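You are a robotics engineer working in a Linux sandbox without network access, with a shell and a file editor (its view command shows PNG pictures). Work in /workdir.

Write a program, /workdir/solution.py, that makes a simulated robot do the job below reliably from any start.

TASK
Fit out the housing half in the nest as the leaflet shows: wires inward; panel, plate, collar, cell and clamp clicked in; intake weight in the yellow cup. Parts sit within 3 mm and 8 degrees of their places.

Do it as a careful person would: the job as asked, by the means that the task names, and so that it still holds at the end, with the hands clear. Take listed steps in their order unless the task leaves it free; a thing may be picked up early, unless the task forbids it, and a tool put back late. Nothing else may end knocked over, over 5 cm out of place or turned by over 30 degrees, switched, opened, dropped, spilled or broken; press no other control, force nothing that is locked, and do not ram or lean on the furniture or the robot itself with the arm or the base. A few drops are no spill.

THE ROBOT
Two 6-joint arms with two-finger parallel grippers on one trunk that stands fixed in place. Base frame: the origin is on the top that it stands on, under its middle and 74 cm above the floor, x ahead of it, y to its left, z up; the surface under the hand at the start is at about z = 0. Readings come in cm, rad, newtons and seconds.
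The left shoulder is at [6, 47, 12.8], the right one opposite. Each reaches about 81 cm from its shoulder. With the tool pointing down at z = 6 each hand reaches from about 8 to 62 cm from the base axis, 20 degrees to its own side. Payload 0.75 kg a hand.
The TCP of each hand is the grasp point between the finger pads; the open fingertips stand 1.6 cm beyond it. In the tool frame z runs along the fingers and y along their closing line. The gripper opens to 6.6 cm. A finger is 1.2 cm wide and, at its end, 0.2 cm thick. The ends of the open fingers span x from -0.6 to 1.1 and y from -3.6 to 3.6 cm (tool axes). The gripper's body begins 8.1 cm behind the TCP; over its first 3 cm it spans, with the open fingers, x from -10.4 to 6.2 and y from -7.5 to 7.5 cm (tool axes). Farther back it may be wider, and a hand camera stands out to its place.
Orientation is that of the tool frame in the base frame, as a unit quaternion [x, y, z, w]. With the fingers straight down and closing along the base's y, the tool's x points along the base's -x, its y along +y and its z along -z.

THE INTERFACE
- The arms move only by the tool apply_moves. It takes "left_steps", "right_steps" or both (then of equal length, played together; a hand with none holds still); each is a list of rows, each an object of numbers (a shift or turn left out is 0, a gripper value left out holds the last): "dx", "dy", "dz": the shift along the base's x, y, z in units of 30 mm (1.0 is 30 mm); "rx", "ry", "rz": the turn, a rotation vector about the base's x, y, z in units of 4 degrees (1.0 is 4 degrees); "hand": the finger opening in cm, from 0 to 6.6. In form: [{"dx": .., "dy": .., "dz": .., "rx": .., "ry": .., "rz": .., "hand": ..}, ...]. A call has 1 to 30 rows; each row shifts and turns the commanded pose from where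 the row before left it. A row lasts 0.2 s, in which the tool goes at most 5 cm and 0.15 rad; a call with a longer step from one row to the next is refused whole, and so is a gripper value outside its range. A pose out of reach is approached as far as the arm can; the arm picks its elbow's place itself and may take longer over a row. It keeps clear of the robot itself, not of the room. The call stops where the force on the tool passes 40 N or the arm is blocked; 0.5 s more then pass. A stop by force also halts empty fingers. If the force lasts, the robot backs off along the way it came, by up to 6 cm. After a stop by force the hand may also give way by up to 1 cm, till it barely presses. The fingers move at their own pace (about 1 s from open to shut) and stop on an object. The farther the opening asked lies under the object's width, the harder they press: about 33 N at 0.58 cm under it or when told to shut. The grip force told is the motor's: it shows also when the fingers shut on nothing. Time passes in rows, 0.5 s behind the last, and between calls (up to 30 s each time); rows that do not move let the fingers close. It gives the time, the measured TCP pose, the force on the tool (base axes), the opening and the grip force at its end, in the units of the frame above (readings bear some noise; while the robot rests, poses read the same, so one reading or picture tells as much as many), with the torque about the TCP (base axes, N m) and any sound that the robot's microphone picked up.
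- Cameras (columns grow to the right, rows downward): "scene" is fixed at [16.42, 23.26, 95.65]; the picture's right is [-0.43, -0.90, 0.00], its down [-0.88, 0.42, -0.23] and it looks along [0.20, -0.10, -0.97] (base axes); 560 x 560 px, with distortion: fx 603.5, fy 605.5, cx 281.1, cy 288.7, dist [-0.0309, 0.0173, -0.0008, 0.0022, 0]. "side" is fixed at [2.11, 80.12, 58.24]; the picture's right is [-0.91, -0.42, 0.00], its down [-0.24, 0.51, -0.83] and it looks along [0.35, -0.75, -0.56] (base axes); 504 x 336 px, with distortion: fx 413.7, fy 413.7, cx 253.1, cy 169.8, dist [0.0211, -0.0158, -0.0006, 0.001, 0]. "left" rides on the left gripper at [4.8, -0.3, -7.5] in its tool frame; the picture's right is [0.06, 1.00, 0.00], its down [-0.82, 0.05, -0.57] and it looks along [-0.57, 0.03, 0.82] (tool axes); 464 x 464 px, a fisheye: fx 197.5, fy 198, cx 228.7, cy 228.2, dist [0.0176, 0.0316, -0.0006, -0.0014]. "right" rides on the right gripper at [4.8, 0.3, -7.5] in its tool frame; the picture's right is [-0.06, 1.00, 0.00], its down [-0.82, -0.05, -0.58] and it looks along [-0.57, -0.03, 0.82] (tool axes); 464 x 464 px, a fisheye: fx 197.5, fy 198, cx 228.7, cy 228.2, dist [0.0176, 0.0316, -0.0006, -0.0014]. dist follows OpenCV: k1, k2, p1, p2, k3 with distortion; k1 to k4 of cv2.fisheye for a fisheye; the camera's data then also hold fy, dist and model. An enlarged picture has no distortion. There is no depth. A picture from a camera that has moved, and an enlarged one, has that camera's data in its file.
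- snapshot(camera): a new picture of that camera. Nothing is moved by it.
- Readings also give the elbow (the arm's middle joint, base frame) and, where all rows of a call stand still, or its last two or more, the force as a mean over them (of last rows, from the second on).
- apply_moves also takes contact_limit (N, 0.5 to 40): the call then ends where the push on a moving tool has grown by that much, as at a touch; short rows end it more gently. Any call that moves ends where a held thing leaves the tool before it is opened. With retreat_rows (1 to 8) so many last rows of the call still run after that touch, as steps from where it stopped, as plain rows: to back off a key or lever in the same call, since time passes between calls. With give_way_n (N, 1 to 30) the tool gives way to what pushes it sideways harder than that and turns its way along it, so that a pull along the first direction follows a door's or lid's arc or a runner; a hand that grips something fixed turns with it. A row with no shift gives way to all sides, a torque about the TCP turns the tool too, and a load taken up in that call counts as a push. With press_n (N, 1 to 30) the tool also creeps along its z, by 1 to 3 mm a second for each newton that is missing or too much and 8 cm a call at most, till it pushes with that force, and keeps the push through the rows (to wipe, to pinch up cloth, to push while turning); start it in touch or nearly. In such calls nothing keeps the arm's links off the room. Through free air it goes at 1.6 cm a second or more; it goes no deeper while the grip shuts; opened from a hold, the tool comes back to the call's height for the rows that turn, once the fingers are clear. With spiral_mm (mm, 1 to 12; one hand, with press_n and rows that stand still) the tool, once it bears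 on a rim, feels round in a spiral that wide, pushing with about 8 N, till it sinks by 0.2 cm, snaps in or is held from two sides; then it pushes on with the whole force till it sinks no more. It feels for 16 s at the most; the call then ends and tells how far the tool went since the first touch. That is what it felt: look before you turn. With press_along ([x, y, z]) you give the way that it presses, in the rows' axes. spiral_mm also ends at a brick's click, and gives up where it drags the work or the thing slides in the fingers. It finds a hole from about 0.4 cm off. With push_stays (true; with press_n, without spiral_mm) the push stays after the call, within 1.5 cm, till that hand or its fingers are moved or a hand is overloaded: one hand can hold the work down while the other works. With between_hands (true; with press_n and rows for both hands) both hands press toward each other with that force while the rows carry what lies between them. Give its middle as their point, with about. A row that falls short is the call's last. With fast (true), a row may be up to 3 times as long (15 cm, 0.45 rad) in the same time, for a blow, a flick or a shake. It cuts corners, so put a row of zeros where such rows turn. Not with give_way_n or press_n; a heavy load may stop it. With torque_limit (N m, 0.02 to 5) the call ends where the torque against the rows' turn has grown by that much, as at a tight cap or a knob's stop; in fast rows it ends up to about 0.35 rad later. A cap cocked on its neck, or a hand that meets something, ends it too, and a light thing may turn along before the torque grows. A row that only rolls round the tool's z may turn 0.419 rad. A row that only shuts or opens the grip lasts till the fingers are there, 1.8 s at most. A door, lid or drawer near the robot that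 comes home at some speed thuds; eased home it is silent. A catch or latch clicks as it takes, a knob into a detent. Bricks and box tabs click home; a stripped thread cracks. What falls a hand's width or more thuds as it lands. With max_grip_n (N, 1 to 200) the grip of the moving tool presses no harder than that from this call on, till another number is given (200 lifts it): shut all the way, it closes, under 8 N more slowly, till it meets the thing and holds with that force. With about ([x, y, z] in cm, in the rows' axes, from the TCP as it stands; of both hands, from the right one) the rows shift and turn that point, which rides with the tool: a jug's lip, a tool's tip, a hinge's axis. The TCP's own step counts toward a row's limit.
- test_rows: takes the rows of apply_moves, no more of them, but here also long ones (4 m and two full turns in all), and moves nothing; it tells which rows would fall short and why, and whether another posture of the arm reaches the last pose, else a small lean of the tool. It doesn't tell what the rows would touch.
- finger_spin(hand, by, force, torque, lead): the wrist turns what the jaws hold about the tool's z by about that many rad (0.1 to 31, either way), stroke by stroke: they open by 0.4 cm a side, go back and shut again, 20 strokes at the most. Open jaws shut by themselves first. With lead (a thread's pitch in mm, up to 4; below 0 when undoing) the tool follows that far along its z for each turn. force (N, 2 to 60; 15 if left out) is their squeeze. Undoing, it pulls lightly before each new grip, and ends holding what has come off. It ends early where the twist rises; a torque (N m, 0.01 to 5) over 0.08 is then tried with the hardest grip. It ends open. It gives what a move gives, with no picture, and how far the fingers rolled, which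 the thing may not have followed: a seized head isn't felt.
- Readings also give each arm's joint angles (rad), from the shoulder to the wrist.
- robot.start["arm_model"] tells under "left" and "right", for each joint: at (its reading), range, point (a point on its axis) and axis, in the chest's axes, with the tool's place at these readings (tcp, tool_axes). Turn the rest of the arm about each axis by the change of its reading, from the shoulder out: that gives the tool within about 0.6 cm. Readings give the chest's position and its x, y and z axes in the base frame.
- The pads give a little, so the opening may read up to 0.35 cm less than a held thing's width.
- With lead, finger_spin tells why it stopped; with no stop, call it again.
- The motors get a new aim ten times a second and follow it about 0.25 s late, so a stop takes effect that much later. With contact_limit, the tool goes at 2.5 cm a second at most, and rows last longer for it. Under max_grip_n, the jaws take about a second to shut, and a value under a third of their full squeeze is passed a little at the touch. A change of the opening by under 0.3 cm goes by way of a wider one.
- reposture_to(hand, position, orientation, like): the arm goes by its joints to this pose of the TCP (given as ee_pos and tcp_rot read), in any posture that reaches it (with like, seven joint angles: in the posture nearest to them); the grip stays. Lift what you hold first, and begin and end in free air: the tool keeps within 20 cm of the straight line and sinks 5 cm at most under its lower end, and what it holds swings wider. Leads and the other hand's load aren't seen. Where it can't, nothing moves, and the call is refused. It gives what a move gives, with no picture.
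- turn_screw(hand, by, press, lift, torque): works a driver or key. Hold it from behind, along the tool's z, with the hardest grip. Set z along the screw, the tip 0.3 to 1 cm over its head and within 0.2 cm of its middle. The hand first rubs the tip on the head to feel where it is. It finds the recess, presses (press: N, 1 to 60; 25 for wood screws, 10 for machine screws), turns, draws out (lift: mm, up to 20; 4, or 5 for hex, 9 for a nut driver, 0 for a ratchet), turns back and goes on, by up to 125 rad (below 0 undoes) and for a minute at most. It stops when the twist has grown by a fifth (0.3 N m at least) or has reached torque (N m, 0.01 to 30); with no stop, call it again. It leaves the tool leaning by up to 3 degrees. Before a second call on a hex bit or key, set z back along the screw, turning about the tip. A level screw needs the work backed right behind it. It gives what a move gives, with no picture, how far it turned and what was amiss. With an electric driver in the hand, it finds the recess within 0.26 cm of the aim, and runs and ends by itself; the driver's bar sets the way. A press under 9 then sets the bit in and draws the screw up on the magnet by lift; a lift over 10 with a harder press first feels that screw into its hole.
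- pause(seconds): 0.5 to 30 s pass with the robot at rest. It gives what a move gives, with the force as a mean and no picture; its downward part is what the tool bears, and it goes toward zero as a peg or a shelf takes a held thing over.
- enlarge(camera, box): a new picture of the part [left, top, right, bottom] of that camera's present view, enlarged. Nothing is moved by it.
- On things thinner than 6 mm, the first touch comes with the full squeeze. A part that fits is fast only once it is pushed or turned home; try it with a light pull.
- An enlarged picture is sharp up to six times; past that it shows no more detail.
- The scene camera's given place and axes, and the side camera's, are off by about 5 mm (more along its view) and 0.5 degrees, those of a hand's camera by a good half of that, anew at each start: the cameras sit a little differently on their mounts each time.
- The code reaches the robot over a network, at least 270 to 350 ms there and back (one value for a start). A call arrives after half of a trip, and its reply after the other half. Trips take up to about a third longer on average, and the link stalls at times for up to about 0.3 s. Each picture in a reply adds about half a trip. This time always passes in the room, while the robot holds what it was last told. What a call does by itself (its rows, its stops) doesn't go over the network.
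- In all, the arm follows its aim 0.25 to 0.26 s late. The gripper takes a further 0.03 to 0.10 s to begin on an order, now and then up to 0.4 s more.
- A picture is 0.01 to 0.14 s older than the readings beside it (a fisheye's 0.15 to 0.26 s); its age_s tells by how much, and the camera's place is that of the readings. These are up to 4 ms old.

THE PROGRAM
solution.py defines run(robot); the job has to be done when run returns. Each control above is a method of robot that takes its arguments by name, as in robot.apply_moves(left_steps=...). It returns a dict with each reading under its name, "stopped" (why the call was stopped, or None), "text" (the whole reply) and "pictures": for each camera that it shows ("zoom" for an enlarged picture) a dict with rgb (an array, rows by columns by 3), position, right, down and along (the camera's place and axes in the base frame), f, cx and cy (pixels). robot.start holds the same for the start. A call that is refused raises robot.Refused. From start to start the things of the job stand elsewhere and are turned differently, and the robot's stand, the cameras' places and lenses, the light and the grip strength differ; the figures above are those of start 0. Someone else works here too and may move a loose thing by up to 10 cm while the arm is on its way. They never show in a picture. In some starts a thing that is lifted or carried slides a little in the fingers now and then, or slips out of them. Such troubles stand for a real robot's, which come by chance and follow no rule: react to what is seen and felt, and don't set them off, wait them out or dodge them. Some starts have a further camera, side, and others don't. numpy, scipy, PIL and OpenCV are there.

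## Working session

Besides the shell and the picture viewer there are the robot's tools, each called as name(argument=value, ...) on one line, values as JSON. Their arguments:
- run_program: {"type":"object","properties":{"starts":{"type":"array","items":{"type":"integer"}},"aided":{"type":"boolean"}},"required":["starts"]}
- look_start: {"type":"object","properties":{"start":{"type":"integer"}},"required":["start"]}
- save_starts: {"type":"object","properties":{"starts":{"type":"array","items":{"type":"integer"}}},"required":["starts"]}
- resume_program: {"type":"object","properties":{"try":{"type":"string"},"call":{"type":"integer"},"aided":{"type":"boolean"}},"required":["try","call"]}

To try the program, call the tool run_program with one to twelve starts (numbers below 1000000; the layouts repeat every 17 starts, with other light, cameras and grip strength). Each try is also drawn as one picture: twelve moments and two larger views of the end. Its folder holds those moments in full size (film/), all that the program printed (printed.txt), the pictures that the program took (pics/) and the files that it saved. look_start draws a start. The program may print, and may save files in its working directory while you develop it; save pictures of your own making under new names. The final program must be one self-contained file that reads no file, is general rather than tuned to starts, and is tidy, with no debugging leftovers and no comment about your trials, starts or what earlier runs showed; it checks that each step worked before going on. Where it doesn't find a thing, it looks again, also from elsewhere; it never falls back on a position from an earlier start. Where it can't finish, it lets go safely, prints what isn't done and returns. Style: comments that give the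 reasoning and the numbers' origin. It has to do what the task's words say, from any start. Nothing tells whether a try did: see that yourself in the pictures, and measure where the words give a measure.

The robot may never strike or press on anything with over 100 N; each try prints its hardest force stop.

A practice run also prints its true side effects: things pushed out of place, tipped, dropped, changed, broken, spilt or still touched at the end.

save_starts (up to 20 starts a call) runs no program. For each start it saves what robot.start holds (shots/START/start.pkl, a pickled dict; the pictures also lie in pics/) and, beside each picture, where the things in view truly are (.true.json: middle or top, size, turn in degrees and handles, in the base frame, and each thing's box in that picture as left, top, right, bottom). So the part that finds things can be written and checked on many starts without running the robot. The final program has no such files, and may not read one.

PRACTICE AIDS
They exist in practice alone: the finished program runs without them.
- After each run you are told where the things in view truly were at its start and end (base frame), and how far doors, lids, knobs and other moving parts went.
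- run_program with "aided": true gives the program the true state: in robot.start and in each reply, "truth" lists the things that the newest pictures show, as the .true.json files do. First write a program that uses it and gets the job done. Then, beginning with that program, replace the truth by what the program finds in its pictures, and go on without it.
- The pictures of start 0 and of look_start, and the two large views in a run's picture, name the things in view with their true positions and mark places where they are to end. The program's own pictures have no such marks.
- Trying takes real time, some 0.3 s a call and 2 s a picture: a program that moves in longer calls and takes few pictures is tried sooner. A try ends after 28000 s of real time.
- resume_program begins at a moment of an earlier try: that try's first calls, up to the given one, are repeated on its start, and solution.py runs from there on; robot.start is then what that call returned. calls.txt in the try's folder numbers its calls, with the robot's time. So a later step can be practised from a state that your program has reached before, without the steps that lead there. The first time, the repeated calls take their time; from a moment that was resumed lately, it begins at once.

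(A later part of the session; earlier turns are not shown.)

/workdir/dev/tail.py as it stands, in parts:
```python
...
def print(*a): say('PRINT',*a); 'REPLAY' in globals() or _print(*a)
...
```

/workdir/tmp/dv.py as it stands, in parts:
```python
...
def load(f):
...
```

run_program(starts=[300,301,302,303,304,305,306,307,308,309,310,311])

```text
start 300: the program ran to its end; ended at 501 s after 191 calls; force stops 0; side effects: none; picture: runs/047_start300/film.png
truly, at the start (base frame, cm): bare housing half middle [26.6, 36.6, 0.8], turned -98.0 degrees; leaded pump middle [46.7, 9.7, 3.0], turned -90.0 degrees; piped intake weight middle [40.7, -3.6, 1.7], turned 90.0 degrees; leaded switch panel middle [46.7, 19.4, 3.0], turned -90.0 degrees; leaded lamp plate middle [46.7, 0.5, 3.0], turned -90.0 degrees; leaded battery cell middle [41.7, 13.8, 2.5], turned -180.0 degrees; piped bottle collar middle [44.3, 4.2, 3.0], turned -90.0 degrees; pump clamp middle [20.4, 32.5, 1.3], turned -112.0 degrees; short intake tube middle [41.2, 1.4, 2.0]; crank case middle [35.5, -13.5, 3.6], turned -90.0 degrees; diaphragm holder middle [27.0, -16.5, 0.7], turned -90.0 degrees; short feed tube middle [46.9, 5.0, 3.3]; large motor middle [44.0, -13.5, 3.2], turned -90.0 degrees; black cell wire middle [43.6, 11.7, 1.7]; red cell wire middle [43.4, 12.2, 1.7]; wobble plate middle [37.0, -21.5, 0.9], turned -90.0 degrees
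truly, at the end (base frame, cm): bare housing half middle [29.5, 10.1, 2.0], turned -90.0 degrees; leaded pump middle [35.5, 9.8, 3.0], turned -90.0 degrees; piped intake weight middle [29.6, -3.6, 1.7], turned 91.0 degrees; leaded switch panel middle [35.5, 19.4, 3.0], turned -90.0 degrees; leaded lamp plate middle [35.4, 0.6, 3.0], turned -89.0 degrees; leaded battery cell middle [25.6, 18.4, 2.5], turned -90.0 degrees; piped bottle collar middle [33.0, 4.3, 3.0], turned -90.0 degrees; pump clamp middle [35.5, 11.4, 3.4], turned -90.0 degrees; diaphragm holder middle [27.0, -16.5, 0.7], turned -90.0 degrees; wobble plate middle [37.0, -21.5, 0.9], turned -90.0 degrees; crank case middle [35.5, -13.5, 3.6], turned -90.0 degrees; brass cam middle [45.0, -21.5, 0.6], turned -90.0 degrees; valve plate middle [44.5, -43.5, 0.6], turned -90.0 degrees; large motor middle [44.0, -13.5, 3.2], turned -90.0 degrees; pump head middle [44.5, -52.5, 1.2], turned -90.0 degrees; short intake tube middle [30.0, 1.5, 2.0]
Done.

start 301: the program ran to its end; ended at 747 s after 284 calls; force stops 0; side effects: none; picture: runs/047_start301/film.png
truly, at the start (base frame, cm): bare housing half middle [40.9, 35.4, 0.8], turned -66.0 degrees; leaded pump middle [46.7, 9.7, 3.0], turned -90.0 degrees; piped intake weight middle [40.7, -3.6, 1.7], turned 90.0 degrees; leaded switch panel middle [46.7, 19.4, 3.0], turned -90.0 degrees; leaded lamp plate middle [46.7, 0.5, 3.0], turned -90.0 degrees; leaded battery cell middle [41.7, 13.8, 2.5], turned -180.0 degrees; piped bottle collar middle [44.3, 4.2, 3.0], turned -90.0 degrees; pump clamp middle [14.6, 17.2, 1.3], turned -116.0 degrees; crank case middle [35.5, -13.5, 3.6], turned -90.0 degrees; large motor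 middle [44.0, -13.5, 3.2], turned -90.0 degrees; short intake tube middle [41.2, 1.4, 2.0]; diaphragm holder middle [27.0, -16.5, 0.7], turned -90.0 degrees; wobble plate middle [37.0, -21.5, 0.9], turned -90.0 degrees; short feed tube middle [46.9, 5.0, 3.3]; brass cam middle [45.0, -21.5, 0.6], turned -90.0 degrees; black cell wire middle [43.6, 11.7, 1.7]
truly, at the end (base frame, cm): bare housing half middle [29.5, 10.1, 2.0], turned -90.0 degrees; leaded pump middle [35.5, 9.9, 3.0], turned -90.0 degrees; piped intake weight middle [29.6, -3.6, 1.7], turned 92.0 degrees; leaded switch panel middle [35.5, 19.4, 3.0], turned -90.0 degrees; leaded lamp plate middle [35.5, 0.5, 3.0], turned -90.0 degrees; leaded battery cell middle [25.6, 18.3, 2.6], turned -90.0 degrees; piped bottle collar middle [33.0, 4.3, 3.0], turned -89.0 degrees; pump clamp middle [35.5, 11.4, 3.4], turned -90.0 degrees; diaphragm holder middle [27.0, -16.5, 0.7], turned -90.0 degrees; wobble plate middle [37.0, -21.5, 0.9], turned -90.0 degrees; crank case middle [35.5, -13.5, 3.6], turned -90.0 degrees; brass cam middle [45.0, -21.5, 0.6], turned -90.0 degrees; valve plate middle [44.5, -43.5, 0.6], turned -90.0 degrees; large motor middle [44.0, -13.5, 3.2], turned -90.0 degrees; pump head middle [44.5, -52.5, 1.2], turned -90.0 degrees; short intake tube middle [30.0, 1.5, 2.0]
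Done.

start 302: the program ran to its end; ended at 529 s after 207 calls; force stops 0; side effects: none; picture: runs/047_start302/film.png
truly, at the start (base frame, cm): bare housing half middle [36.8, 34.8, 0.8], turned -72.0 degrees; leaded pump middle [46.7, 9.7, 3.0], turned -90.0 degrees; piped intake weight middle [40.7, -3.6, 1.7], turned 90.0 degrees; leaded switch panel middle [46.7, 19.4, 3.0], turned -90.0 degrees; leaded lamp plate middle [46.7, 0.5, 3.0], turned -90.0 degrees; leaded battery cell middle [41.7, 13.8, 2.5], turned -180.0 degrees; piped bottle collar middle [44.3, 4.2, 3.0], turned -90.0 degrees; pump clamp middle [19.9, 29.7, 1.3], turned -108.0 degrees; crank case middle [35.5, -13.5, 3.6], turned -90.0 degrees; short intake tube middle [41.2, 1.4, 2.0]; diaphragm holder middle [27.0, -16.5, 0.7], turned -90.0 degrees; large motor middle [44.0, -13.5, 3.2], turned -90.0 degrees; short feed tube middle [46.9, 5.0, 3.3]; red cell wire middle [43.4, 12.2, 1.7]; wobble plate middle [37.0, -21.5, 0.9], turned -90.0 degrees; black cell wire middle [43.6, 11.7, 1.7]
truly, at the end (base frame, cm): bare housing half middle [29.5, 9.9, 2.0], turned -90.0 degrees; leaded pump middle [35.4, 9.7, 3.0], turned -90.0 degrees; piped intake weight middle [29.6, -3.8, 1.7], turned 91.0 degrees; leaded switch panel middle [35.4, 19.3, 3.0], turned -90.0 degrees; leaded lamp plate middle [35.5, 0.4, 3.0], turned -89.0 degrees; leaded battery cell middle [25.5, 18.1, 2.5], turned -89.0 degrees; piped bottle collar middle [33.1, 4.1, 3.0], turned -89.0 degrees; pump clamp middle [35.4, 11.2, 3.4], turned -89.0 degrees; diaphragm holder middle [27.0, -16.5, 0.7], turned -90.0 degrees; wobble plate middle [37.0, -21.5, 0.9], turned -90.0 degrees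; crank case middle [35.5, -13.5, 3.6], turned -90.0 degrees; brass cam middle [45.0, -21.5, 0.6], turned -90.0 degrees; valve plate middle [44.5, -43.5, 0.6], turned -90.0 degrees; large motor middle [44.0, -13.5, 3.2], turned -90.0 degrees; pump head middle [44.5, -52.5, 1.2], turned -90.0 degrees; short intake tube middle [30.1, 1.3, 2.0]
Done.

start 303: the program ran to its end; ended at 711 s after 267 calls; force stops 0; side effects: none; picture: runs/047_start303/film.png
truly, at the start (base frame, cm): bare housing half middle [29.0, 38.4, 0.8], turned -103.0 degrees; leaded pump middle [46.7, 9.7, 3.0], turned -90.0 degrees; piped intake weight middle [40.7, -3.6, 1.7], turned 90.0 degrees; leaded switch panel middle [46.7, 19.4, 3.0], turned -90.0 degrees; leaded lamp plate middle [46.7, 0.5, 3.0], turned -90.0 degrees; leaded battery cell middle [41.7, 13.8, 2.5], turned -180.0 degrees; piped bottle collar middle [44.3, 4.2, 3.0], turned -90.0 degrees; pump clamp middle [23.8, 33.2, 1.3], turned -104.0 degrees; short intake tube middle [41.2, 1.4, 2.0]; crank case middle [35.5, -13.5, 3.6], turned -90.0 degrees; black motor wire middle [48.7, 16.5, 2.2]; red motor wire middle [49.8, 16.5, 2.0]; diaphragm holder middle [27.0, -16.5, 0.7], turned -90.0 degrees; red cell wire middle [43.4, 12.2, 1.7]; black cell wire middle [43.6, 11.7, 1.7]; short feed tube middle [46.9, 5.0, 3.3]
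truly, at the end (base frame, cm): bare housing half middle [29.5, 10.2, 2.0], turned -91.0 degrees; leaded pump middle [35.5, 9.8, 3.0], turned -91.0 degrees; piped intake weight middle [29.5, -3.5, 1.7], turned 92.0 degrees; leaded switch panel middle [35.6, 19.4, 3.0], turned -91.0 degrees; leaded lamp plate middle [35.3, 0.5, 3.0], turned -91.0 degrees; leaded battery cell middle [25.7, 18.5, 2.5], turned -91.0 degrees; piped bottle collar middle [32.9, 4.3, 3.0], turned -90.0 degrees; pump clamp middle [35.5, 11.4, 3.4], turned -90.0 degrees; diaphragm holder middle [27.0, -16.5, 0.7], turned -90.0 degrees; wobble plate middle [37.0, -21.5, 0.9], turned -90.0 degrees; crank case middle [35.5, -13.5, 3.6], turned -90.0 degrees; brass cam middle [45.0, -21.5, 0.6], turned -90.0 degrees; valve plate middle [44.5, -43.5, 0.6], turned -90.0 degrees; large motor middle [44.0, -13.5, 3.2], turned -90.0 degrees; pump head middle [44.5, -52.5, 1.2], turned -90.0 degrees; short intake tube middle [29.9, 1.6, 2.0]
seat_plate: the left hand has met something
seat_plate: stopped in row 7 (left hand): the held thing left the tool; the commanded pose is now the measured one
Done.

start 304: the program ran to its end; ended at 615 s after 226 calls; force stops 0; side effects: none; picture: runs/047_start304/film.png
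truly, at the start (base frame, cm): bare housing half middle [37.8, 35.0, 0.8], turned -70.0 degrees; leaded pump middle [46.7, 9.7, 3.0], turned -90.0 degrees; piped intake weight middle [40.7, -3.6, 1.7], turned 90.0 degrees; leaded switch panel middle [46.7, 19.4, 3.0], turned -90.0 degrees; leaded lamp plate middle [46.7, 0.5, 3.0], turned -90.0 degrees; leaded battery cell middle [41.7, 13.8, 2.5], turned -180.0 degrees; piped bottle collar middle [44.3, 4.2, 3.0], turned -90.0 degrees; pump clamp middle [16.0, 30.5, 1.3], turned -87.0 degrees; crank case middle [35.5, -13.5, 3.6], turned -90.0 degrees; diaphragm holder middle [27.0, -16.5, 0.7], turned -90.0 degrees; red cell wire middle [43.4, 12.2, 1.7]; black cell wire middle [43.6, 11.7, 1.7]; black motor wire middle [48.7, 16.5, 2.2]; red motor wire middle [49.8, 16.5, 2.0]; short intake tube middle [41.2, 1.4, 2.0]; large motor middle [44.0, -13.5, 3.2], turned -90.0 degrees
truly, at the end (base frame, cm): bare housing half middle [29.4, 10.1, 2.0], turned -91.0 degrees; leaded pump middle [35.4, 9.8, 3.0], turned -91.0 degrees; piped intake weight middle [29.5, -3.6, 1.7], turned 91.0 degrees; leaded switch panel middle [35.5, 19.4, 3.0], turned -90.0 degrees; leaded lamp plate middle [35.3, 0.5, 3.0], turned -90.0 degrees; leaded battery cell middle [25.6, 18.4, 2.5], turned -90.0 degrees; piped bottle collar middle [32.9, 4.3, 3.0], turned -90.0 degrees; pump clamp middle [35.4, 11.4, 3.4], turned -90.0 degrees; diaphragm holder middle [27.0, -16.5, 0.7], turned -90.0 degrees; wobble plate middle [37.0, -21.5, 0.9], turned -90.0 degrees; crank case middle [35.5, -13.5, 3.6], turned -90.0 degrees; valve plate middle [44.5, -43.5, 0.6], turned -90.0 degrees; brass cam middle [45.0, -21.5, 0.6], turned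 -90.0 degrees; large motor middle [44.0, -13.5, 3.2], turned -90.0 degrees; pump head middle [44.5, -52.5, 1.2], turned -90.0 degrees
Done.

start 305: the program ran to its end; ended at 599 s after 230 calls; force stops 0; side effects: none; picture: runs/047_start305/film.png
truly, at the start (base frame, cm): bare housing half middle [39.5, 35.4, 0.8], turned -109.0 degrees; leaded pump middle [46.7, 9.7, 3.0], turned -90.0 degrees; piped intake weight middle [40.7, -3.6, 1.7], turned 90.0 degrees; leaded switch panel middle [46.7, 19.4, 3.0], turned -90.0 degrees; leaded lamp plate middle [46.7, 0.5, 3.0], turned -90.0 degrees; leaded battery cell middle [41.7, 13.8, 2.5], turned -180.0 degrees; piped bottle collar middle [44.3, 4.2, 3.0], turned -90.0 degrees; pump clamp middle [23.4, 32.5, 1.3], turned -86.0 degrees; short intake tube middle [41.2, 1.4, 2.0]; crank case middle [35.5, -13.5, 3.6], turned -90.0 degrees; short feed tube middle [46.9, 5.0, 3.3]; large motor middle [44.0, -13.5, 3.2], turned -90.0 degrees; diaphragm holder middle [27.0, -16.5, 0.7], turned -90.0 degrees; black cell wire middle [43.6, 11.7, 1.7]; red cell wire middle [43.4, 12.2, 1.7]; wobble plate middle [37.0, -21.5, 0.9], turned -90.0 degrees
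truly, at the end (base frame, cm): bare housing half middle [29.5, 10.0, 2.0], turned -90.0 degrees; leaded pump middle [35.5, 9.9, 3.0], turned -90.0 degrees; piped intake weight middle [29.7, -3.7, 1.7], turned 91.0 degrees; leaded switch panel middle [35.4, 19.4, 3.0], turned -90.0 degrees; leaded lamp plate middle [35.5, 0.5, 3.0], turned -89.0 degrees; leaded battery cell middle [25.5, 18.2, 2.5], turned -90.0 degrees; piped bottle collar middle [33.1, 4.3, 3.0], turned -88.0 degrees; pump clamp middle [35.5, 11.4, 3.4], turned -89.0 degrees; diaphragm holder middle [27.0, -16.5, 0.7], turned -90.0 degrees; wobble plate middle [37.0, -21.5, 0.9], turned -90.0 degrees; crank case middle [35.5, -13.5, 3.6], turned -90.0 degrees; brass cam middle [45.0, -21.5, 0.6], turned -90.0 degrees; large motor middle [44.0, -13.5, 3.2], turned -90.0 degrees; valve plate middle [44.5, -43.5, 0.6], turned -90.0 degrees; pump head middle [44.5, -52.5, 1.2], turned -90.0 degrees; short intake tube middle [30.1, 1.4, 2.0]
Done.

start 306: the program ran to its end; ended at 703 s after 257 calls; force stops 0; side effects: none; picture: runs/047_start306/film.png
truly, at the start (base frame, cm): bare housing half middle [39.2, 32.5, 0.8], turned -82.0 degrees; leaded pump middle [46.7, 9.7, 3.0], turned -90.0 degrees; piped intake weight middle [40.7, -3.6, 1.7], turned 90.0 degrees; leaded switch panel middle [46.7, 19.4, 3.0], turned -90.0 degrees; leaded lamp plate middle [46.7, 0.5, 3.0], turned -90.0 degrees; leaded battery cell middle [41.7, 13.8, 2.5], turned -180.0 degrees; piped bottle collar middle [44.3, 4.2, 3.0], turned -90.0 degrees; pump clamp middle [19.4, 30.8, 1.3], turned -78.0 degrees; crank case middle [35.5, -13.5, 3.6], turned -90.0 degrees; large motor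 middle [44.0, -13.5, 3.2], turned -90.0 degrees; short intake tube middle [41.2, 1.4, 2.0]; diaphragm holder middle [27.0, -16.5, 0.7], turned -90.0 degrees; wobble plate middle [37.0, -21.5, 0.9], turned -90.0 degrees; short feed tube middle [46.9, 5.0, 3.3]; brass cam middle [45.0, -21.5, 0.6], turned -90.0 degrees; black cell wire middle [43.6, 11.7, 1.7]
truly, at the end (base frame, cm): bare housing half middle [29.5, 9.9, 2.0], turned -90.0 degrees; leaded pump middle [35.5, 9.7, 3.0], turned -89.0 degrees; piped intake weight middle [29.5, -3.7, 1.7], turned 90.0 degrees; leaded switch panel middle [35.4, 19.3, 3.0], turned -90.0 degrees; leaded lamp plate middle [35.5, 0.4, 3.0], turned -88.0 degrees; leaded battery cell middle [25.5, 18.1, 2.5], turned -89.0 degrees; piped bottle collar middle [33.1, 4.1, 3.0], turned -90.0 degrees; pump clamp middle [35.5, 11.2, 3.4], turned -89.0 degrees; diaphragm holder middle [27.0, -16.5, 0.7], turned -90.0 degrees; wobble plate middle [37.0, -21.5, 0.9], turned -90.0 degrees; crank case middle [35.5, -13.5, 3.6], turned -90.0 degrees; brass cam middle [45.0, -21.5, 0.6], turned -90.0 degrees; valve plate middle [44.5, -43.5, 0.6], turned -90.0 degrees; large motor middle [44.0, -13.5, 3.2], turned -90.0 degrees; pump head middle [44.5, -52.5, 1.2], turned -90.0 degrees; short intake tube middle [30.1, 1.4, 2.0]
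seat_clamp: the clamp is not where it should be
Done.

start 307: the program ran to its end; ended at 569 s after 215 calls; force stops 0; side effects: none; picture: runs/047_start307/film.png
truly, at the start (base frame, cm): bare housing half middle [28.1, 35.5, 0.8], turned -84.0 degrees; leaded pump middle [46.7, 9.7, 3.0], turned -90.0 degrees; piped intake weight middle [40.7, -3.6, 1.7], turned 90.0 degrees; leaded switch panel middle [46.7, 19.4, 3.0], turned -90.0 degrees; leaded lamp plate middle [46.7, 0.5, 3.0], turned -90.0 degrees; leaded battery cell middle [41.7, 13.8, 2.5], turned -180.0 degrees; piped bottle collar middle [44.3, 4.2, 3.0], turned -90.0 degrees; pump clamp middle [26.8, 30.6, 1.3], turned -67.0 degrees; short intake tube middle [41.2, 1.4, 2.0]; crank case middle [35.5, -13.5, 3.6], turned -90.0 degrees; large motor middle [44.0, -13.5, 3.2], turned -90.0 degrees; short feed tube middle [46.9, 5.0, 3.3]; diaphragm holder middle [27.0, -16.5, 0.7], turned -90.0 degrees; wobble plate middle [37.0, -21.5, 0.9], turned -90.0 degrees; black cell wire middle [43.6, 11.7, 1.7]; red cell wire middle [43.4, 12.2, 1.7]
truly, at the end (base frame, cm): bare housing half middle [29.5, 10.1, 2.0], turned -91.0 degrees; leaded pump middle [35.5, 9.8, 3.0], turned -91.0 degrees; piped intake weight middle [29.6, -3.7, 1.8], turned 91.0 degrees; leaded switch panel middle [35.6, 19.3, 3.0], turned -91.0 degrees; leaded lamp plate middle [35.4, 0.5, 3.0], turned -90.0 degrees; leaded battery cell middle [25.7, 18.3, 2.5], turned -91.0 degrees; piped bottle collar middle [33.0, 4.2, 3.0], turned -89.0 degrees; pump clamp middle [35.5, 11.3, 3.4], turned -91.0 degrees; diaphragm holder middle [27.0, -16.5, 0.7], turned -90.0 degrees; wobble plate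 middle [37.0, -21.5, 0.9], turned -90.0 degrees; crank case middle [35.5, -13.5, 3.6], turned -90.0 degrees; brass cam middle [45.0, -21.5, 0.6], turned -90.0 degrees; large motor middle [44.0, -13.5, 3.2], turned -90.0 degrees; valve plate middle [44.5, -43.5, 0.6], turned -90.0 degrees; short intake tube middle [30.0, 1.4, 2.1]
Done.

start 308: the program ran to its end; ended at 569 s after 214 calls; force stops 0; side effects: none; picture: runs/047_start308/film.png
truly, at the start (base frame, cm): bare housing half middle [40.2, 36.0, 0.8], turned -92.0 degrees; leaded pump middle [46.7, 9.7, 3.0], turned -90.0 degrees; piped intake weight middle [40.7, -3.6, 1.7], turned 90.0 degrees; leaded switch panel middle [46.7, 19.4, 3.0], turned -90.0 degrees; leaded lamp plate middle [46.7, 0.5, 3.0], turned -90.0 degrees; leaded battery cell middle [41.7, 13.8, 2.5], turned -180.0 degrees; piped bottle collar middle [44.3, 4.2, 3.0], turned -90.0 degrees; pump clamp middle [25.4, 33.0, 1.3], turned -85.0 degrees; short intake tube middle [41.2, 1.4, 2.0]; crank case middle [35.5, -13.5, 3.6], turned -90.0 degrees; large motor middle [44.0, -13.5, 3.2], turned -90.0 degrees; short feed tube middle [46.9, 5.0, 3.3]; diaphragm holder middle [27.0, -16.5, 0.7], turned -90.0 degrees; wobble plate middle [37.0, -21.5, 0.9], turned -90.0 degrees; black cell wire middle [43.6, 11.7, 1.7]; red cell wire middle [43.4, 12.2, 1.7]
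truly, at the end (base frame, cm): bare housing half middle [29.4, 10.1, 2.0], turned -90.0 degrees; leaded pump middle [35.4, 9.8, 3.0], turned -90.0 degrees; piped intake weight middle [29.6, -3.6, 1.7], turned 92.0 degrees; leaded switch panel middle [35.4, 19.5, 3.0], turned -90.0 degrees; leaded lamp plate middle [35.4, 0.6, 3.0], turned -90.0 degrees; leaded battery cell middle [25.5, 18.4, 2.6], turned -90.0 degrees; piped bottle collar middle [32.9, 4.3, 3.0], turned -90.0 degrees; pump clamp middle [35.4, 11.4, 3.4], turned -90.0 degrees; diaphragm holder middle [27.0, -16.5, 0.7], turned -90.0 degrees; wobble plate middle [37.0, -21.5, 0.9], turned -90.0 degrees; crank case middle [35.5, -13.5, 3.6], turned -90.0 degrees; brass cam middle [45.0, -21.5, 0.6], turned -90.0 degrees; valve plate middle [44.5, -43.5, 0.6], turned -90.0 degrees; large motor middle [44.0, -13.5, 3.2], turned -90.0 degrees; pump head middle [44.5, -52.5, 1.2], turned -90.0 degrees; short intake tube middle [30.0, 1.5, 2.0]
Done.

start 309: the program ran to its end; ended at 667 s after 247 calls; force stops 0; side effects: none; picture: runs/047_start309/film.png
truly, at the start (base frame, cm): bare housing half middle [35.5, 35.7, 0.8], turned -95.0 degrees; leaded pump middle [46.7, 9.7, 3.0], turned -90.0 degrees; piped intake weight middle [40.7, -3.6, 1.7], turned 90.0 degrees; leaded switch panel middle [46.7, 19.4, 3.0], turned -90.0 degrees; leaded lamp plate middle [46.7, 0.5, 3.0], turned -90.0 degrees; leaded battery cell middle [41.7, 13.8, 2.5], turned -180.0 degrees; piped bottle collar middle [44.3, 4.2, 3.0], turned -90.0 degrees; pump clamp middle [14.9, 25.1, 1.3], turned -107.0 degrees; short intake tube middle [41.2, 1.4, 2.0]; crank case middle [35.5,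 -13.5, 3.6], turned -90.0 degrees; large motor middle [44.0, -13.5, 3.2], turned -90.0 degrees; short feed tube middle [46.9, 5.0, 3.3]; diaphragm holder middle [27.0, -16.5, 0.7], turned -90.0 degrees; black cell wire middle [43.6, 11.7, 1.7]; red cell wire middle [43.4, 12.2, 1.7]; wobble plate middle [37.0, -21.5, 0.9], turned -90.0 degrees
truly, at the end (base frame, cm): bare housing half middle [29.6, 9.9, 2.0], turned -90.0 degrees; leaded pump middle [35.6, 9.8, 3.0], turned -90.0 degrees; piped intake weight middle [29.5, -3.7, 1.7], turned 88.0 degrees; leaded switch panel middle [35.5, 19.4, 3.0], turned -89.0 degrees; leaded lamp plate middle [35.7, 0.5, 3.0], turned -89.0 degrees; leaded battery cell middle [25.6, 18.1, 2.5], turned -89.0 degrees; piped bottle collar middle [33.2, 4.2, 3.0], turned -89.0 degrees; pump clamp middle [35.6, 11.3, 3.4], turned -90.0 degrees; diaphragm holder middle [27.0, -16.5, 0.7], turned -90.0 degrees; wobble plate middle [37.0, -21.5, 0.9], turned -90.0 degrees; crank case middle [35.5, -13.5, 3.6], turned -90.0 degrees; brass cam middle [45.0, -21.5, 0.6], turned -90.0 degrees; large motor middle [44.0, -13.5, 3.2], turned -90.0 degrees; valve plate middle [44.5, -43.5, 0.6], turned -90.0 degrees; pump head middle [44.5, -52.5, 1.2], turned -90.0 degrees; short intake tube middle [30.2, 1.4, 2.0]
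seat_clamp: the clamp is not where it should be
Done.

start 310: the program ran to its end; ended at 717 s after 272 calls; force stops 0; side effects: none; picture: runs/047_start310/film.png
truly, at the start (base frame, cm): bare housing half middle [28.2, 35.2, 0.8], turned -101.0 degrees; leaded pump middle [46.7, 9.7, 3.0], turned -90.0 degrees; piped intake weight middle [40.7, -3.6, 1.7], turned 90.0 degrees; leaded switch panel middle [46.7, 19.4, 3.0], turned -90.0 degrees; leaded lamp plate middle [46.7, 0.5, 3.0], turned -90.0 degrees; leaded battery cell middle [41.7, 13.8, 2.5], turned -180.0 degrees; piped bottle collar middle [44.3, 4.2, 3.0], turned -90.0 degrees; pump clamp middle [13.1, 17.2, 1.3], turned -115.0 degrees; crank case middle [35.5, -13.5, 3.6], turned -90.0 degrees; large motor middle [44.0, -13.5, 3.2], turned -90.0 degrees; short intake tube middle [41.2, 1.4, 2.0]; diaphragm holder middle [27.0, -16.5, 0.7], turned -90.0 degrees; wobble plate middle [37.0, -21.5, 0.9], turned -90.0 degrees; short feed tube middle [46.9, 5.0, 3.3]; brass cam middle [45.0, -21.5, 0.6], turned -90.0 degrees; black cell wire middle [43.6, 11.7, 1.7]
truly, at the end (base frame, cm): bare housing half middle [29.6, 10.0, 2.0], turned -90.0 degrees; leaded pump middle [35.6, 9.8, 3.0], turned -90.0 degrees; piped intake weight middle [29.7, -3.7, 1.7], turned 90.0 degrees; leaded switch panel middle [35.6, 19.3, 3.0], turned -90.0 degrees; leaded lamp plate middle [35.6, 0.5, 3.0], turned -90.0 degrees; leaded battery cell middle [25.7, 18.2, 2.5], turned -91.0 degrees; piped bottle collar middle [33.2, 4.2, 3.0], turned -88.0 degrees; pump clamp middle [35.6, 11.3, 3.4], turned -90.0 degrees; diaphragm holder middle [27.0, -16.5, 0.7], turned -90.0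 degrees; wobble plate middle [37.0, -21.5, 0.9], turned -90.0 degrees; crank case middle [35.5, -13.5, 3.6], turned -90.0 degrees; brass cam middle [45.0, -21.5, 0.6], turned -90.0 degrees; large motor middle [44.0, -13.5, 3.2], turned -90.0 degrees; valve plate middle [44.5, -43.5, 0.6], turned -90.0 degrees; pump head middle [44.5, -52.5, 1.2], turned -90.0 degrees; short intake tube middle [30.2, 1.3, 2.0]
Done.

start 311: the program ran to its end; ended at 634 s after 253 calls; force stops 0; side effects: none; picture: runs/047_start311/film.png
truly, at the start (base frame, cm): bare housing half middle [29.1, 35.5, 0.8], turned -101.0 degrees; leaded pump middle [46.7, 9.7, 3.0], turned -90.0 degrees; piped intake weight middle [40.7, -3.6, 1.7], turned 90.0 degrees; leaded switch panel middle [46.7, 19.4, 3.0], turned -90.0 degrees; leaded lamp plate middle [46.7, 0.5, 3.0], turned -90.0 degrees; leaded battery cell middle [41.7, 13.8, 2.5], turned -180.0 degrees; piped bottle collar middle [44.3, 4.2, 3.0], turned -90.0 degrees; pump clamp middle [15.7, 26.9, 1.3], turned -66.0 degrees; crank case middle [35.5, -13.5, 3.6], turned -90.0 degrees; large motor middle [44.0, -13.5, 3.2], turned -90.0 degrees; short intake tube middle [41.2, 1.4, 2.0]; diaphragm holder middle [27.0, -16.5, 0.7], turned -90.0 degrees; wobble plate middle [37.0, -21.5, 0.9], turned -90.0 degrees; short feed tube middle [46.9, 5.0, 3.3]; brass cam middle [45.0, -21.5, 0.6], turned -90.0 degrees; black cell wire middle [43.6, 11.7, 1.7]
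truly, at the end (base frame, cm): bare housing half middle [29.5, 10.0, 2.0], turned -90.0 degrees; leaded pump middle [35.5, 9.7, 3.0], turned -90.0 degrees; piped intake weight middle [29.5, -3.7, 1.7], turned 90.0 degrees; leaded switch panel middle [35.5, 19.3, 3.0], turned -90.0 degrees; leaded lamp plate middle [35.4, 0.4, 3.0], turned -90.0 degrees; leaded battery cell middle [25.6, 18.3, 2.6], turned -90.0 degrees; piped bottle collar middle [33.0, 4.2, 3.0], turned -89.0 degrees; pump clamp middle [35.5, 11.3, 3.4], turned -90.0 degrees; diaphragm holder middle [27.0, -16.5, 0.7], turned -90.0 degrees; wobble plate middle [37.0, -21.5, 0.9], turned -90.0 degrees; crank case middle [35.5, -13.5, 3.6], turned -90.0 degrees; brass cam middle [45.0, -21.5, 0.6], turned -90.0 degrees; valve plate middle [44.5, -43.5, 0.6], turned -90.0 degrees; large motor middle [44.0, -13.5, 3.2], turned -90.0 degrees; short intake tube middle [30.0, 1.4, 2.0]
seat_clamp: the clamp is not where it should be
Done.
```

```bash
cd /workdir && cmp solution.py runs/047_start303/solution.py && echo same && cp solution.py tmp/solution_047.py && ls runs/047_start303 && ls runs/047_start303/pics | tail -8 && tail -n 3 runs/047_start30[36]/printed.txt && grep -c "snap\b" runs/047_start*/calls.txt; tail -n 12 runs/047_start303/calls.txt | cut -c1-200; df -h /workdir | tail -1
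```

```text
same
calls.txt
film
film.png
pics
printed.txt
solution.py
301_zoom.json
301_zoom.png
308_zoom.json
308_zoom.png
309_zoom.json
309_zoom.png
310_zoom.json
310_zoom.png
==> runs/047_start303/printed.txt <==
seat_plate: the left hand has met something
seat_plate: stopped in row 7 (left hand): the held thing left the tool; the commanded pose is now the measured one
Done.

==> runs/047_start306/printed.txt <==
seat_clamp: the clamp is not where it should be
Done.
runs/047_start300/calls.txt:0
runs/047_start301/calls.txt:0
runs/047_start302/calls.txt:0
runs/047_start303/calls.txt:0
runs/047_start304/calls.txt:0
runs/047_start305/calls.txt:0
runs/047_start306/calls.txt:0
runs/047_start307/calls.txt:0
runs/047_start308/calls.txt:0
runs/047_start309/calls.txt:0
runs/047_start310/calls.txt:0
runs/047_start311/calls.txt:0
256 689.2 s apply_moves
257 689.6 s snapshot
258 690.3 s enlarge
259 695.5 s apply_moves
260 699.1 s apply_moves
261 700.5 s apply_moves
262 702.4 s apply_moves
263 703.8 s apply_moves
264 709.3 s apply_moves
265 709.6 s enlarge
266 710.1 s enlarge
267 710.6 s enlarge
/dev/vda        252G  4.3G   77G   6% /
```

View /workdir/runs/047_start303/film.png

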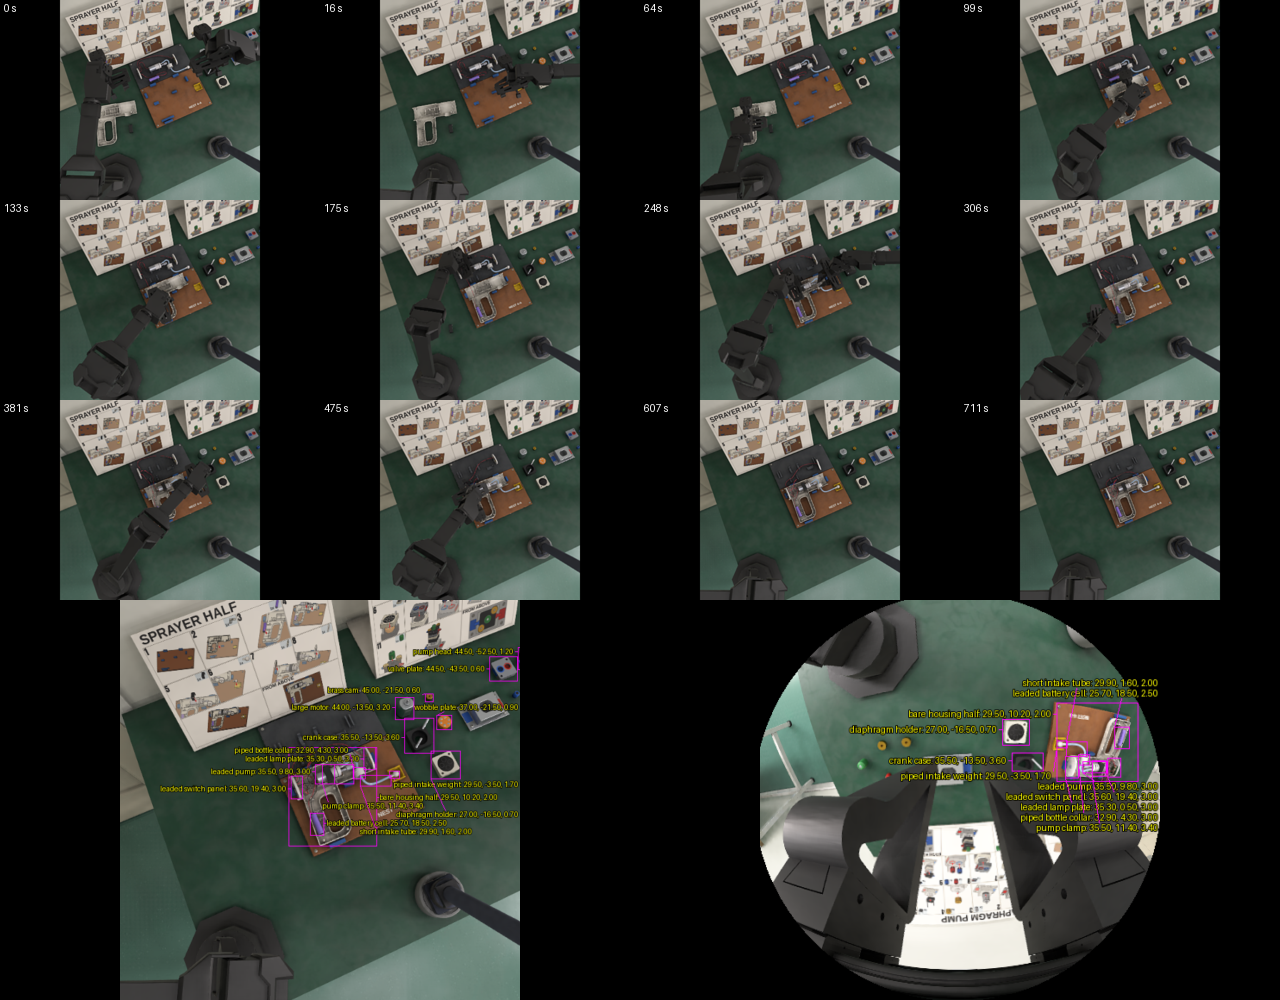

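```bash
cd /workdir && cat > tmp/endpics.py <<'E'
import sys,glob,cv2,numpy as np
k=int(sys.argv[2]); size=int(sys.argv[3]) if len(sys.argv)>3 else 400
ims=[]
for d in sorted(glob.glob(f'/workdir/runs/{sys.argv[1]}*')):
    z=sorted(glob.glob(d+'/pics/*_zoom.png'),key=lambda f:int(f.split('/')[-1].split('_')[0]))
    im=cv2.resize(cv2.imread(z[k]),(size,size),interpolation=cv2.INTER_AREA)
    cv2.putText(im,d.split('start')[-1],(5,20),0,.7,(0,255,255),2); ims.append(im)
while len(ims)%4: ims.append(0*ims[0])
cv2.imwrite('/workdir/tmp/m.png',np.vstack([np.hstack(ims[i:i+4]) for i in range(0,len(ims),4)]))
E
python3 tmp/endpics.py 047 -2 && cp tmp/m.png tmp/m1.png && python3 tmp/endpics.py 047 -3
```

```text
(no output)
```

View /workdir/tmp/m1.png

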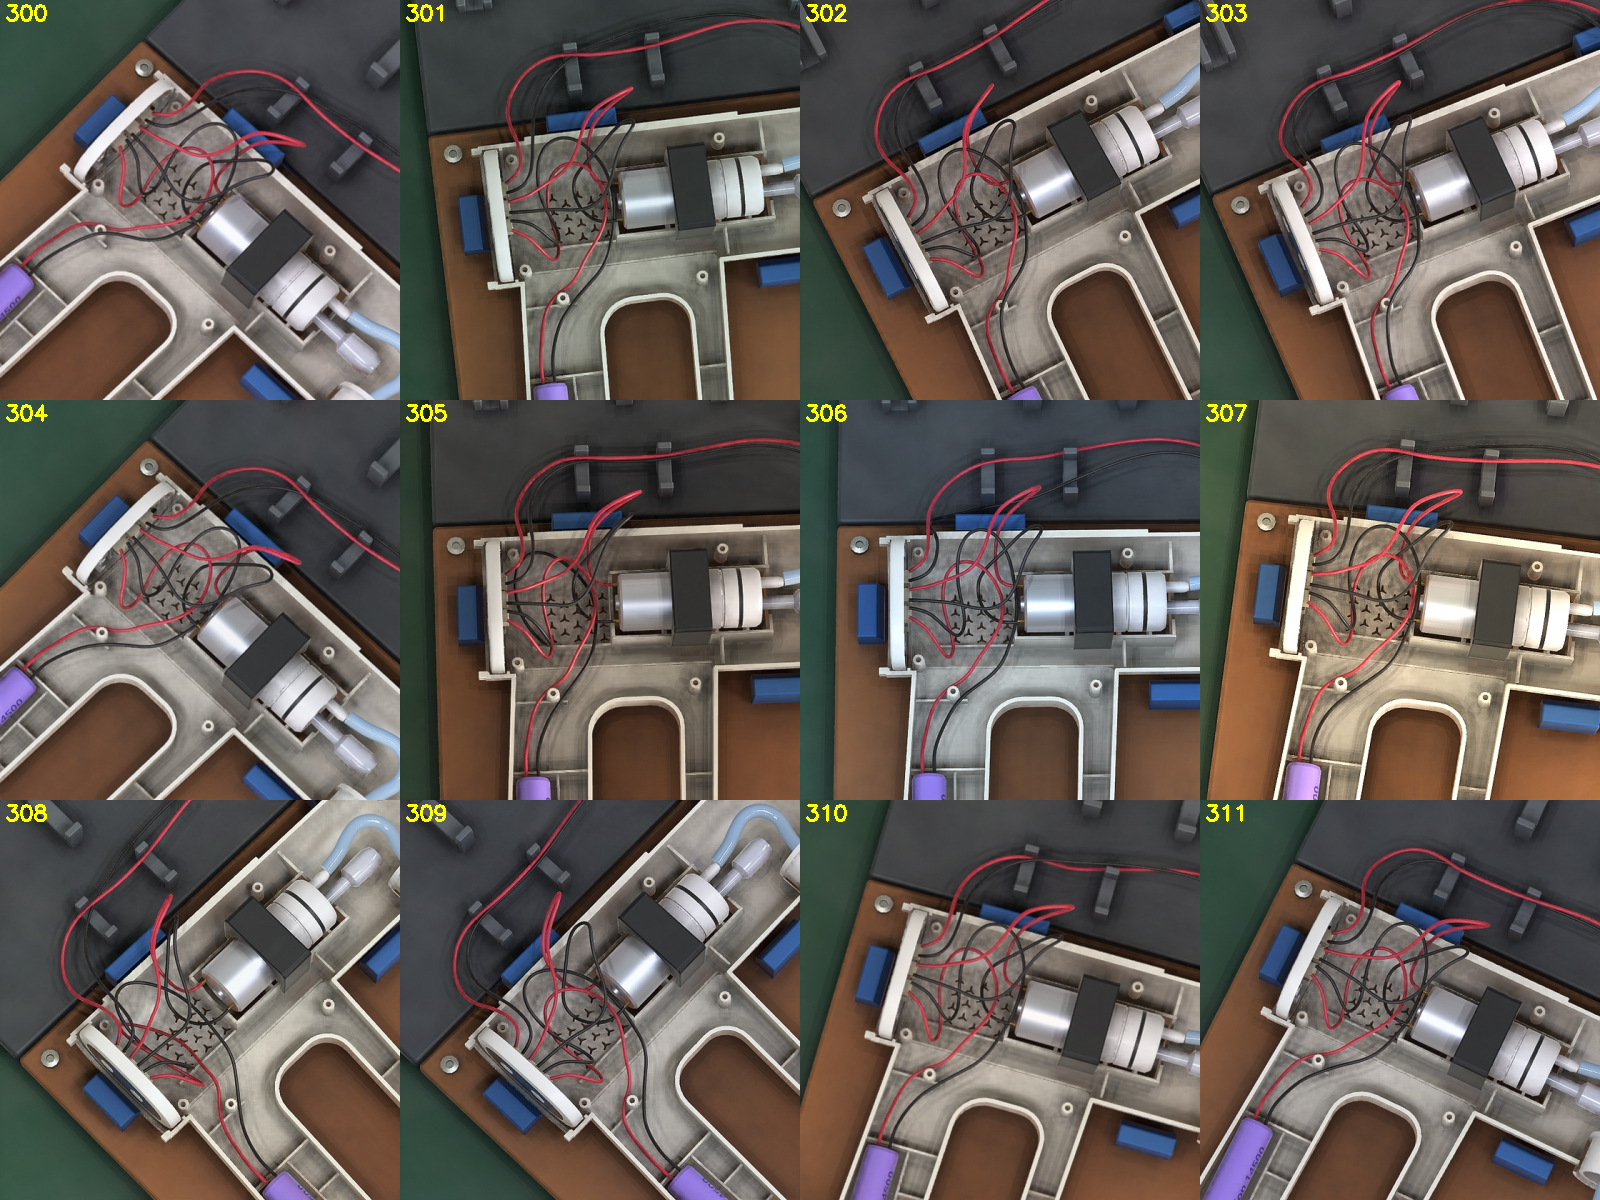

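View /workdir/tmp/m.png

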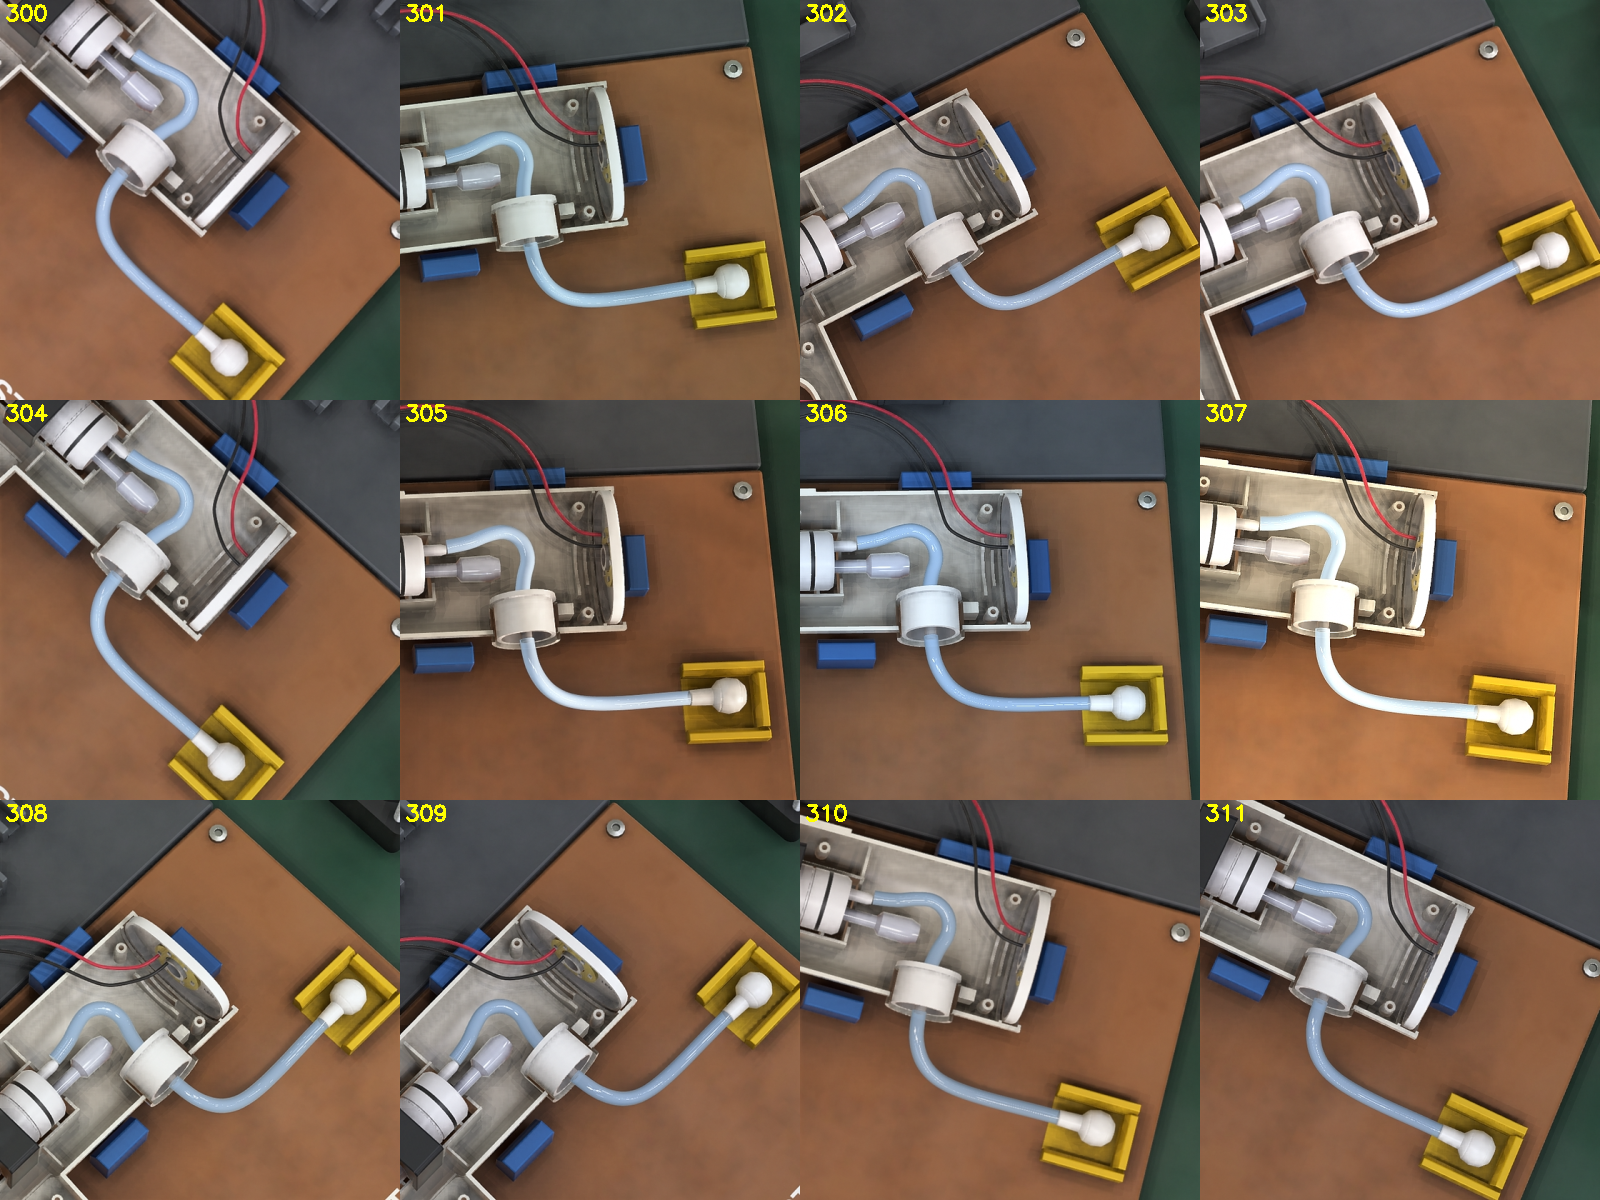

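```bash
cd /workdir; cat tmp/wires.py; ls pics tmp/*.png dev | head -80
```

```text
import glob,re,pickle,sys,numpy as np
def ext(r,name):
    for t in r.get('truth') or []:
        if t['name']==name and 'corners' in t: return np.array(t['corners'])-[35.5,10,3]
def f(c,k=3): return '      -      ' if c is None else '(%4.1f %4.1f %4.1f)'%tuple(c[k])
for p in sys.argv[1:]:
  for d in sorted(glob.glob('/workdir/runs/'+p+'*')):
    try: L=open(d+'/log.txt').read().split('\n'); C=pickle.load(open(d+'/calls.pkl','rb'))
    except Exception: continue
    off=int(open(d+'/first').read()) if glob.glob(d+'/first') else 0
    on=False
    for l in L:
        if 'STEP' in l: on='seat_panel' in l
        if on and re.search(r'press 9',l):
            n=int(l.split()[0]); r=C[n-off][2]
            print(d.split('/')[-1],n,l.split()[3][0],'black',f(ext(r,'black cell wire')),'red',f(ext(r,'red cell wire')),'mb',f(ext(r,'black motor wire')),'mr',f(ext(r,'red motor wire')))
        if 'pop' in l: print('   POP',l.split()[0])
tmp/a.png
tmp/b.png
tmp/c.png
tmp/lay0.png
tmp/lay1.png
tmp/lay2.png
tmp/m.png
tmp/m1.png
tmp/m2.png
tmp/m3.png

dev:
ba.py
cam.py
edge.py
fit_finger.py
fit_house.py
fit_nest.py
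fit_nest2.py
lib.py
m_house.py
m_nest.py
probe_lib.py
replay.py
tail.py
util.py

pics:
```

```bash
cd /workdir && ls runs/045_start231 runs/044_start223 | grep state; grep -n "STEP" runs/044_start223/log.txt | tail -4; python3 - <<'E'
import pickle,numpy as np
C=pickle.load(open('/workdir/runs/044_start223/calls.pkl','rb'))
seen={}
for i,(n,kw,r) in enumerate(C):
    if isinstance(r,dict):
        for t in r.get('truth') or []:
            if 'wire' in t['name']: seen.setdefault(t['name'],[]).append((i,t))
for k,v in seen.items():
    for i,t in (v[0],v[-1]): print(i,{a:b for a,b in t.items() if a in('name','centre','size','yaw','handles')})
print(seen['red cell wire'][-1][1])
E
```

```text
state_125.pkl
state_129.pkl
state_154.pkl
state_177.pkl
state_19.pkl
state_55.pkl
state_90.pkl
state_98.pkl
state_103.pkl
state_131.pkl
state_135.pkl
state_161.pkl
state_185.pkl
state_19.pkl
state_54.pkl
state_95.pkl
132:129 STEP seat_panel
155:154 STEP seat_plate
177:177 STEP inspect
180:182 STEP finish
0 {'name': 'black cell wire', 'centre': [43.6, 11.7, 1.7]}
178 {'name': 'black cell wire', 'centre': [34.3, 16.7, 3.0]}
0 {'name': 'red cell wire', 'centre': [43.4, 12.2, 1.7]}
154 {'name': 'red cell wire', 'centre': [33.8, 17.8, 2.4]}
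1 {'name': 'black motor wire', 'centre': [48.7, 16.5, 2.2]}
178 {'name': 'black motor wire', 'centre': [35.8, 15.1, 3.6]}
1 {'name': 'red motor wire', 'centre': [49.8, 16.6, 2.0]}
178 {'name': 'red motor wire', 'centre': [37.8, 15.3, 4.1]}
13 {'name': 'black lamp wire', 'centre': [51.1, 11.0, 1.9]}
178 {'name': 'black lamp wire', 'centre': [40.3, 10.4, 2.5]}
20 {'name': 'red lamp wire', 'centre': [51.7, 11.0, 1.7]}
178 {'name': 'red lamp wire', 'centre': [40.5, 10.7, 2.4]}
{'name': 'red cell wire', 'centre': [33.8, 17.8, 2.4], 'corners': [[28.2, 18.6, 2.8], [37.7, 17.9, 2.6], [37.7, 17.9, 2.6], [28.2, 18.6, 2.8]], 'top_z': 3.8}
```

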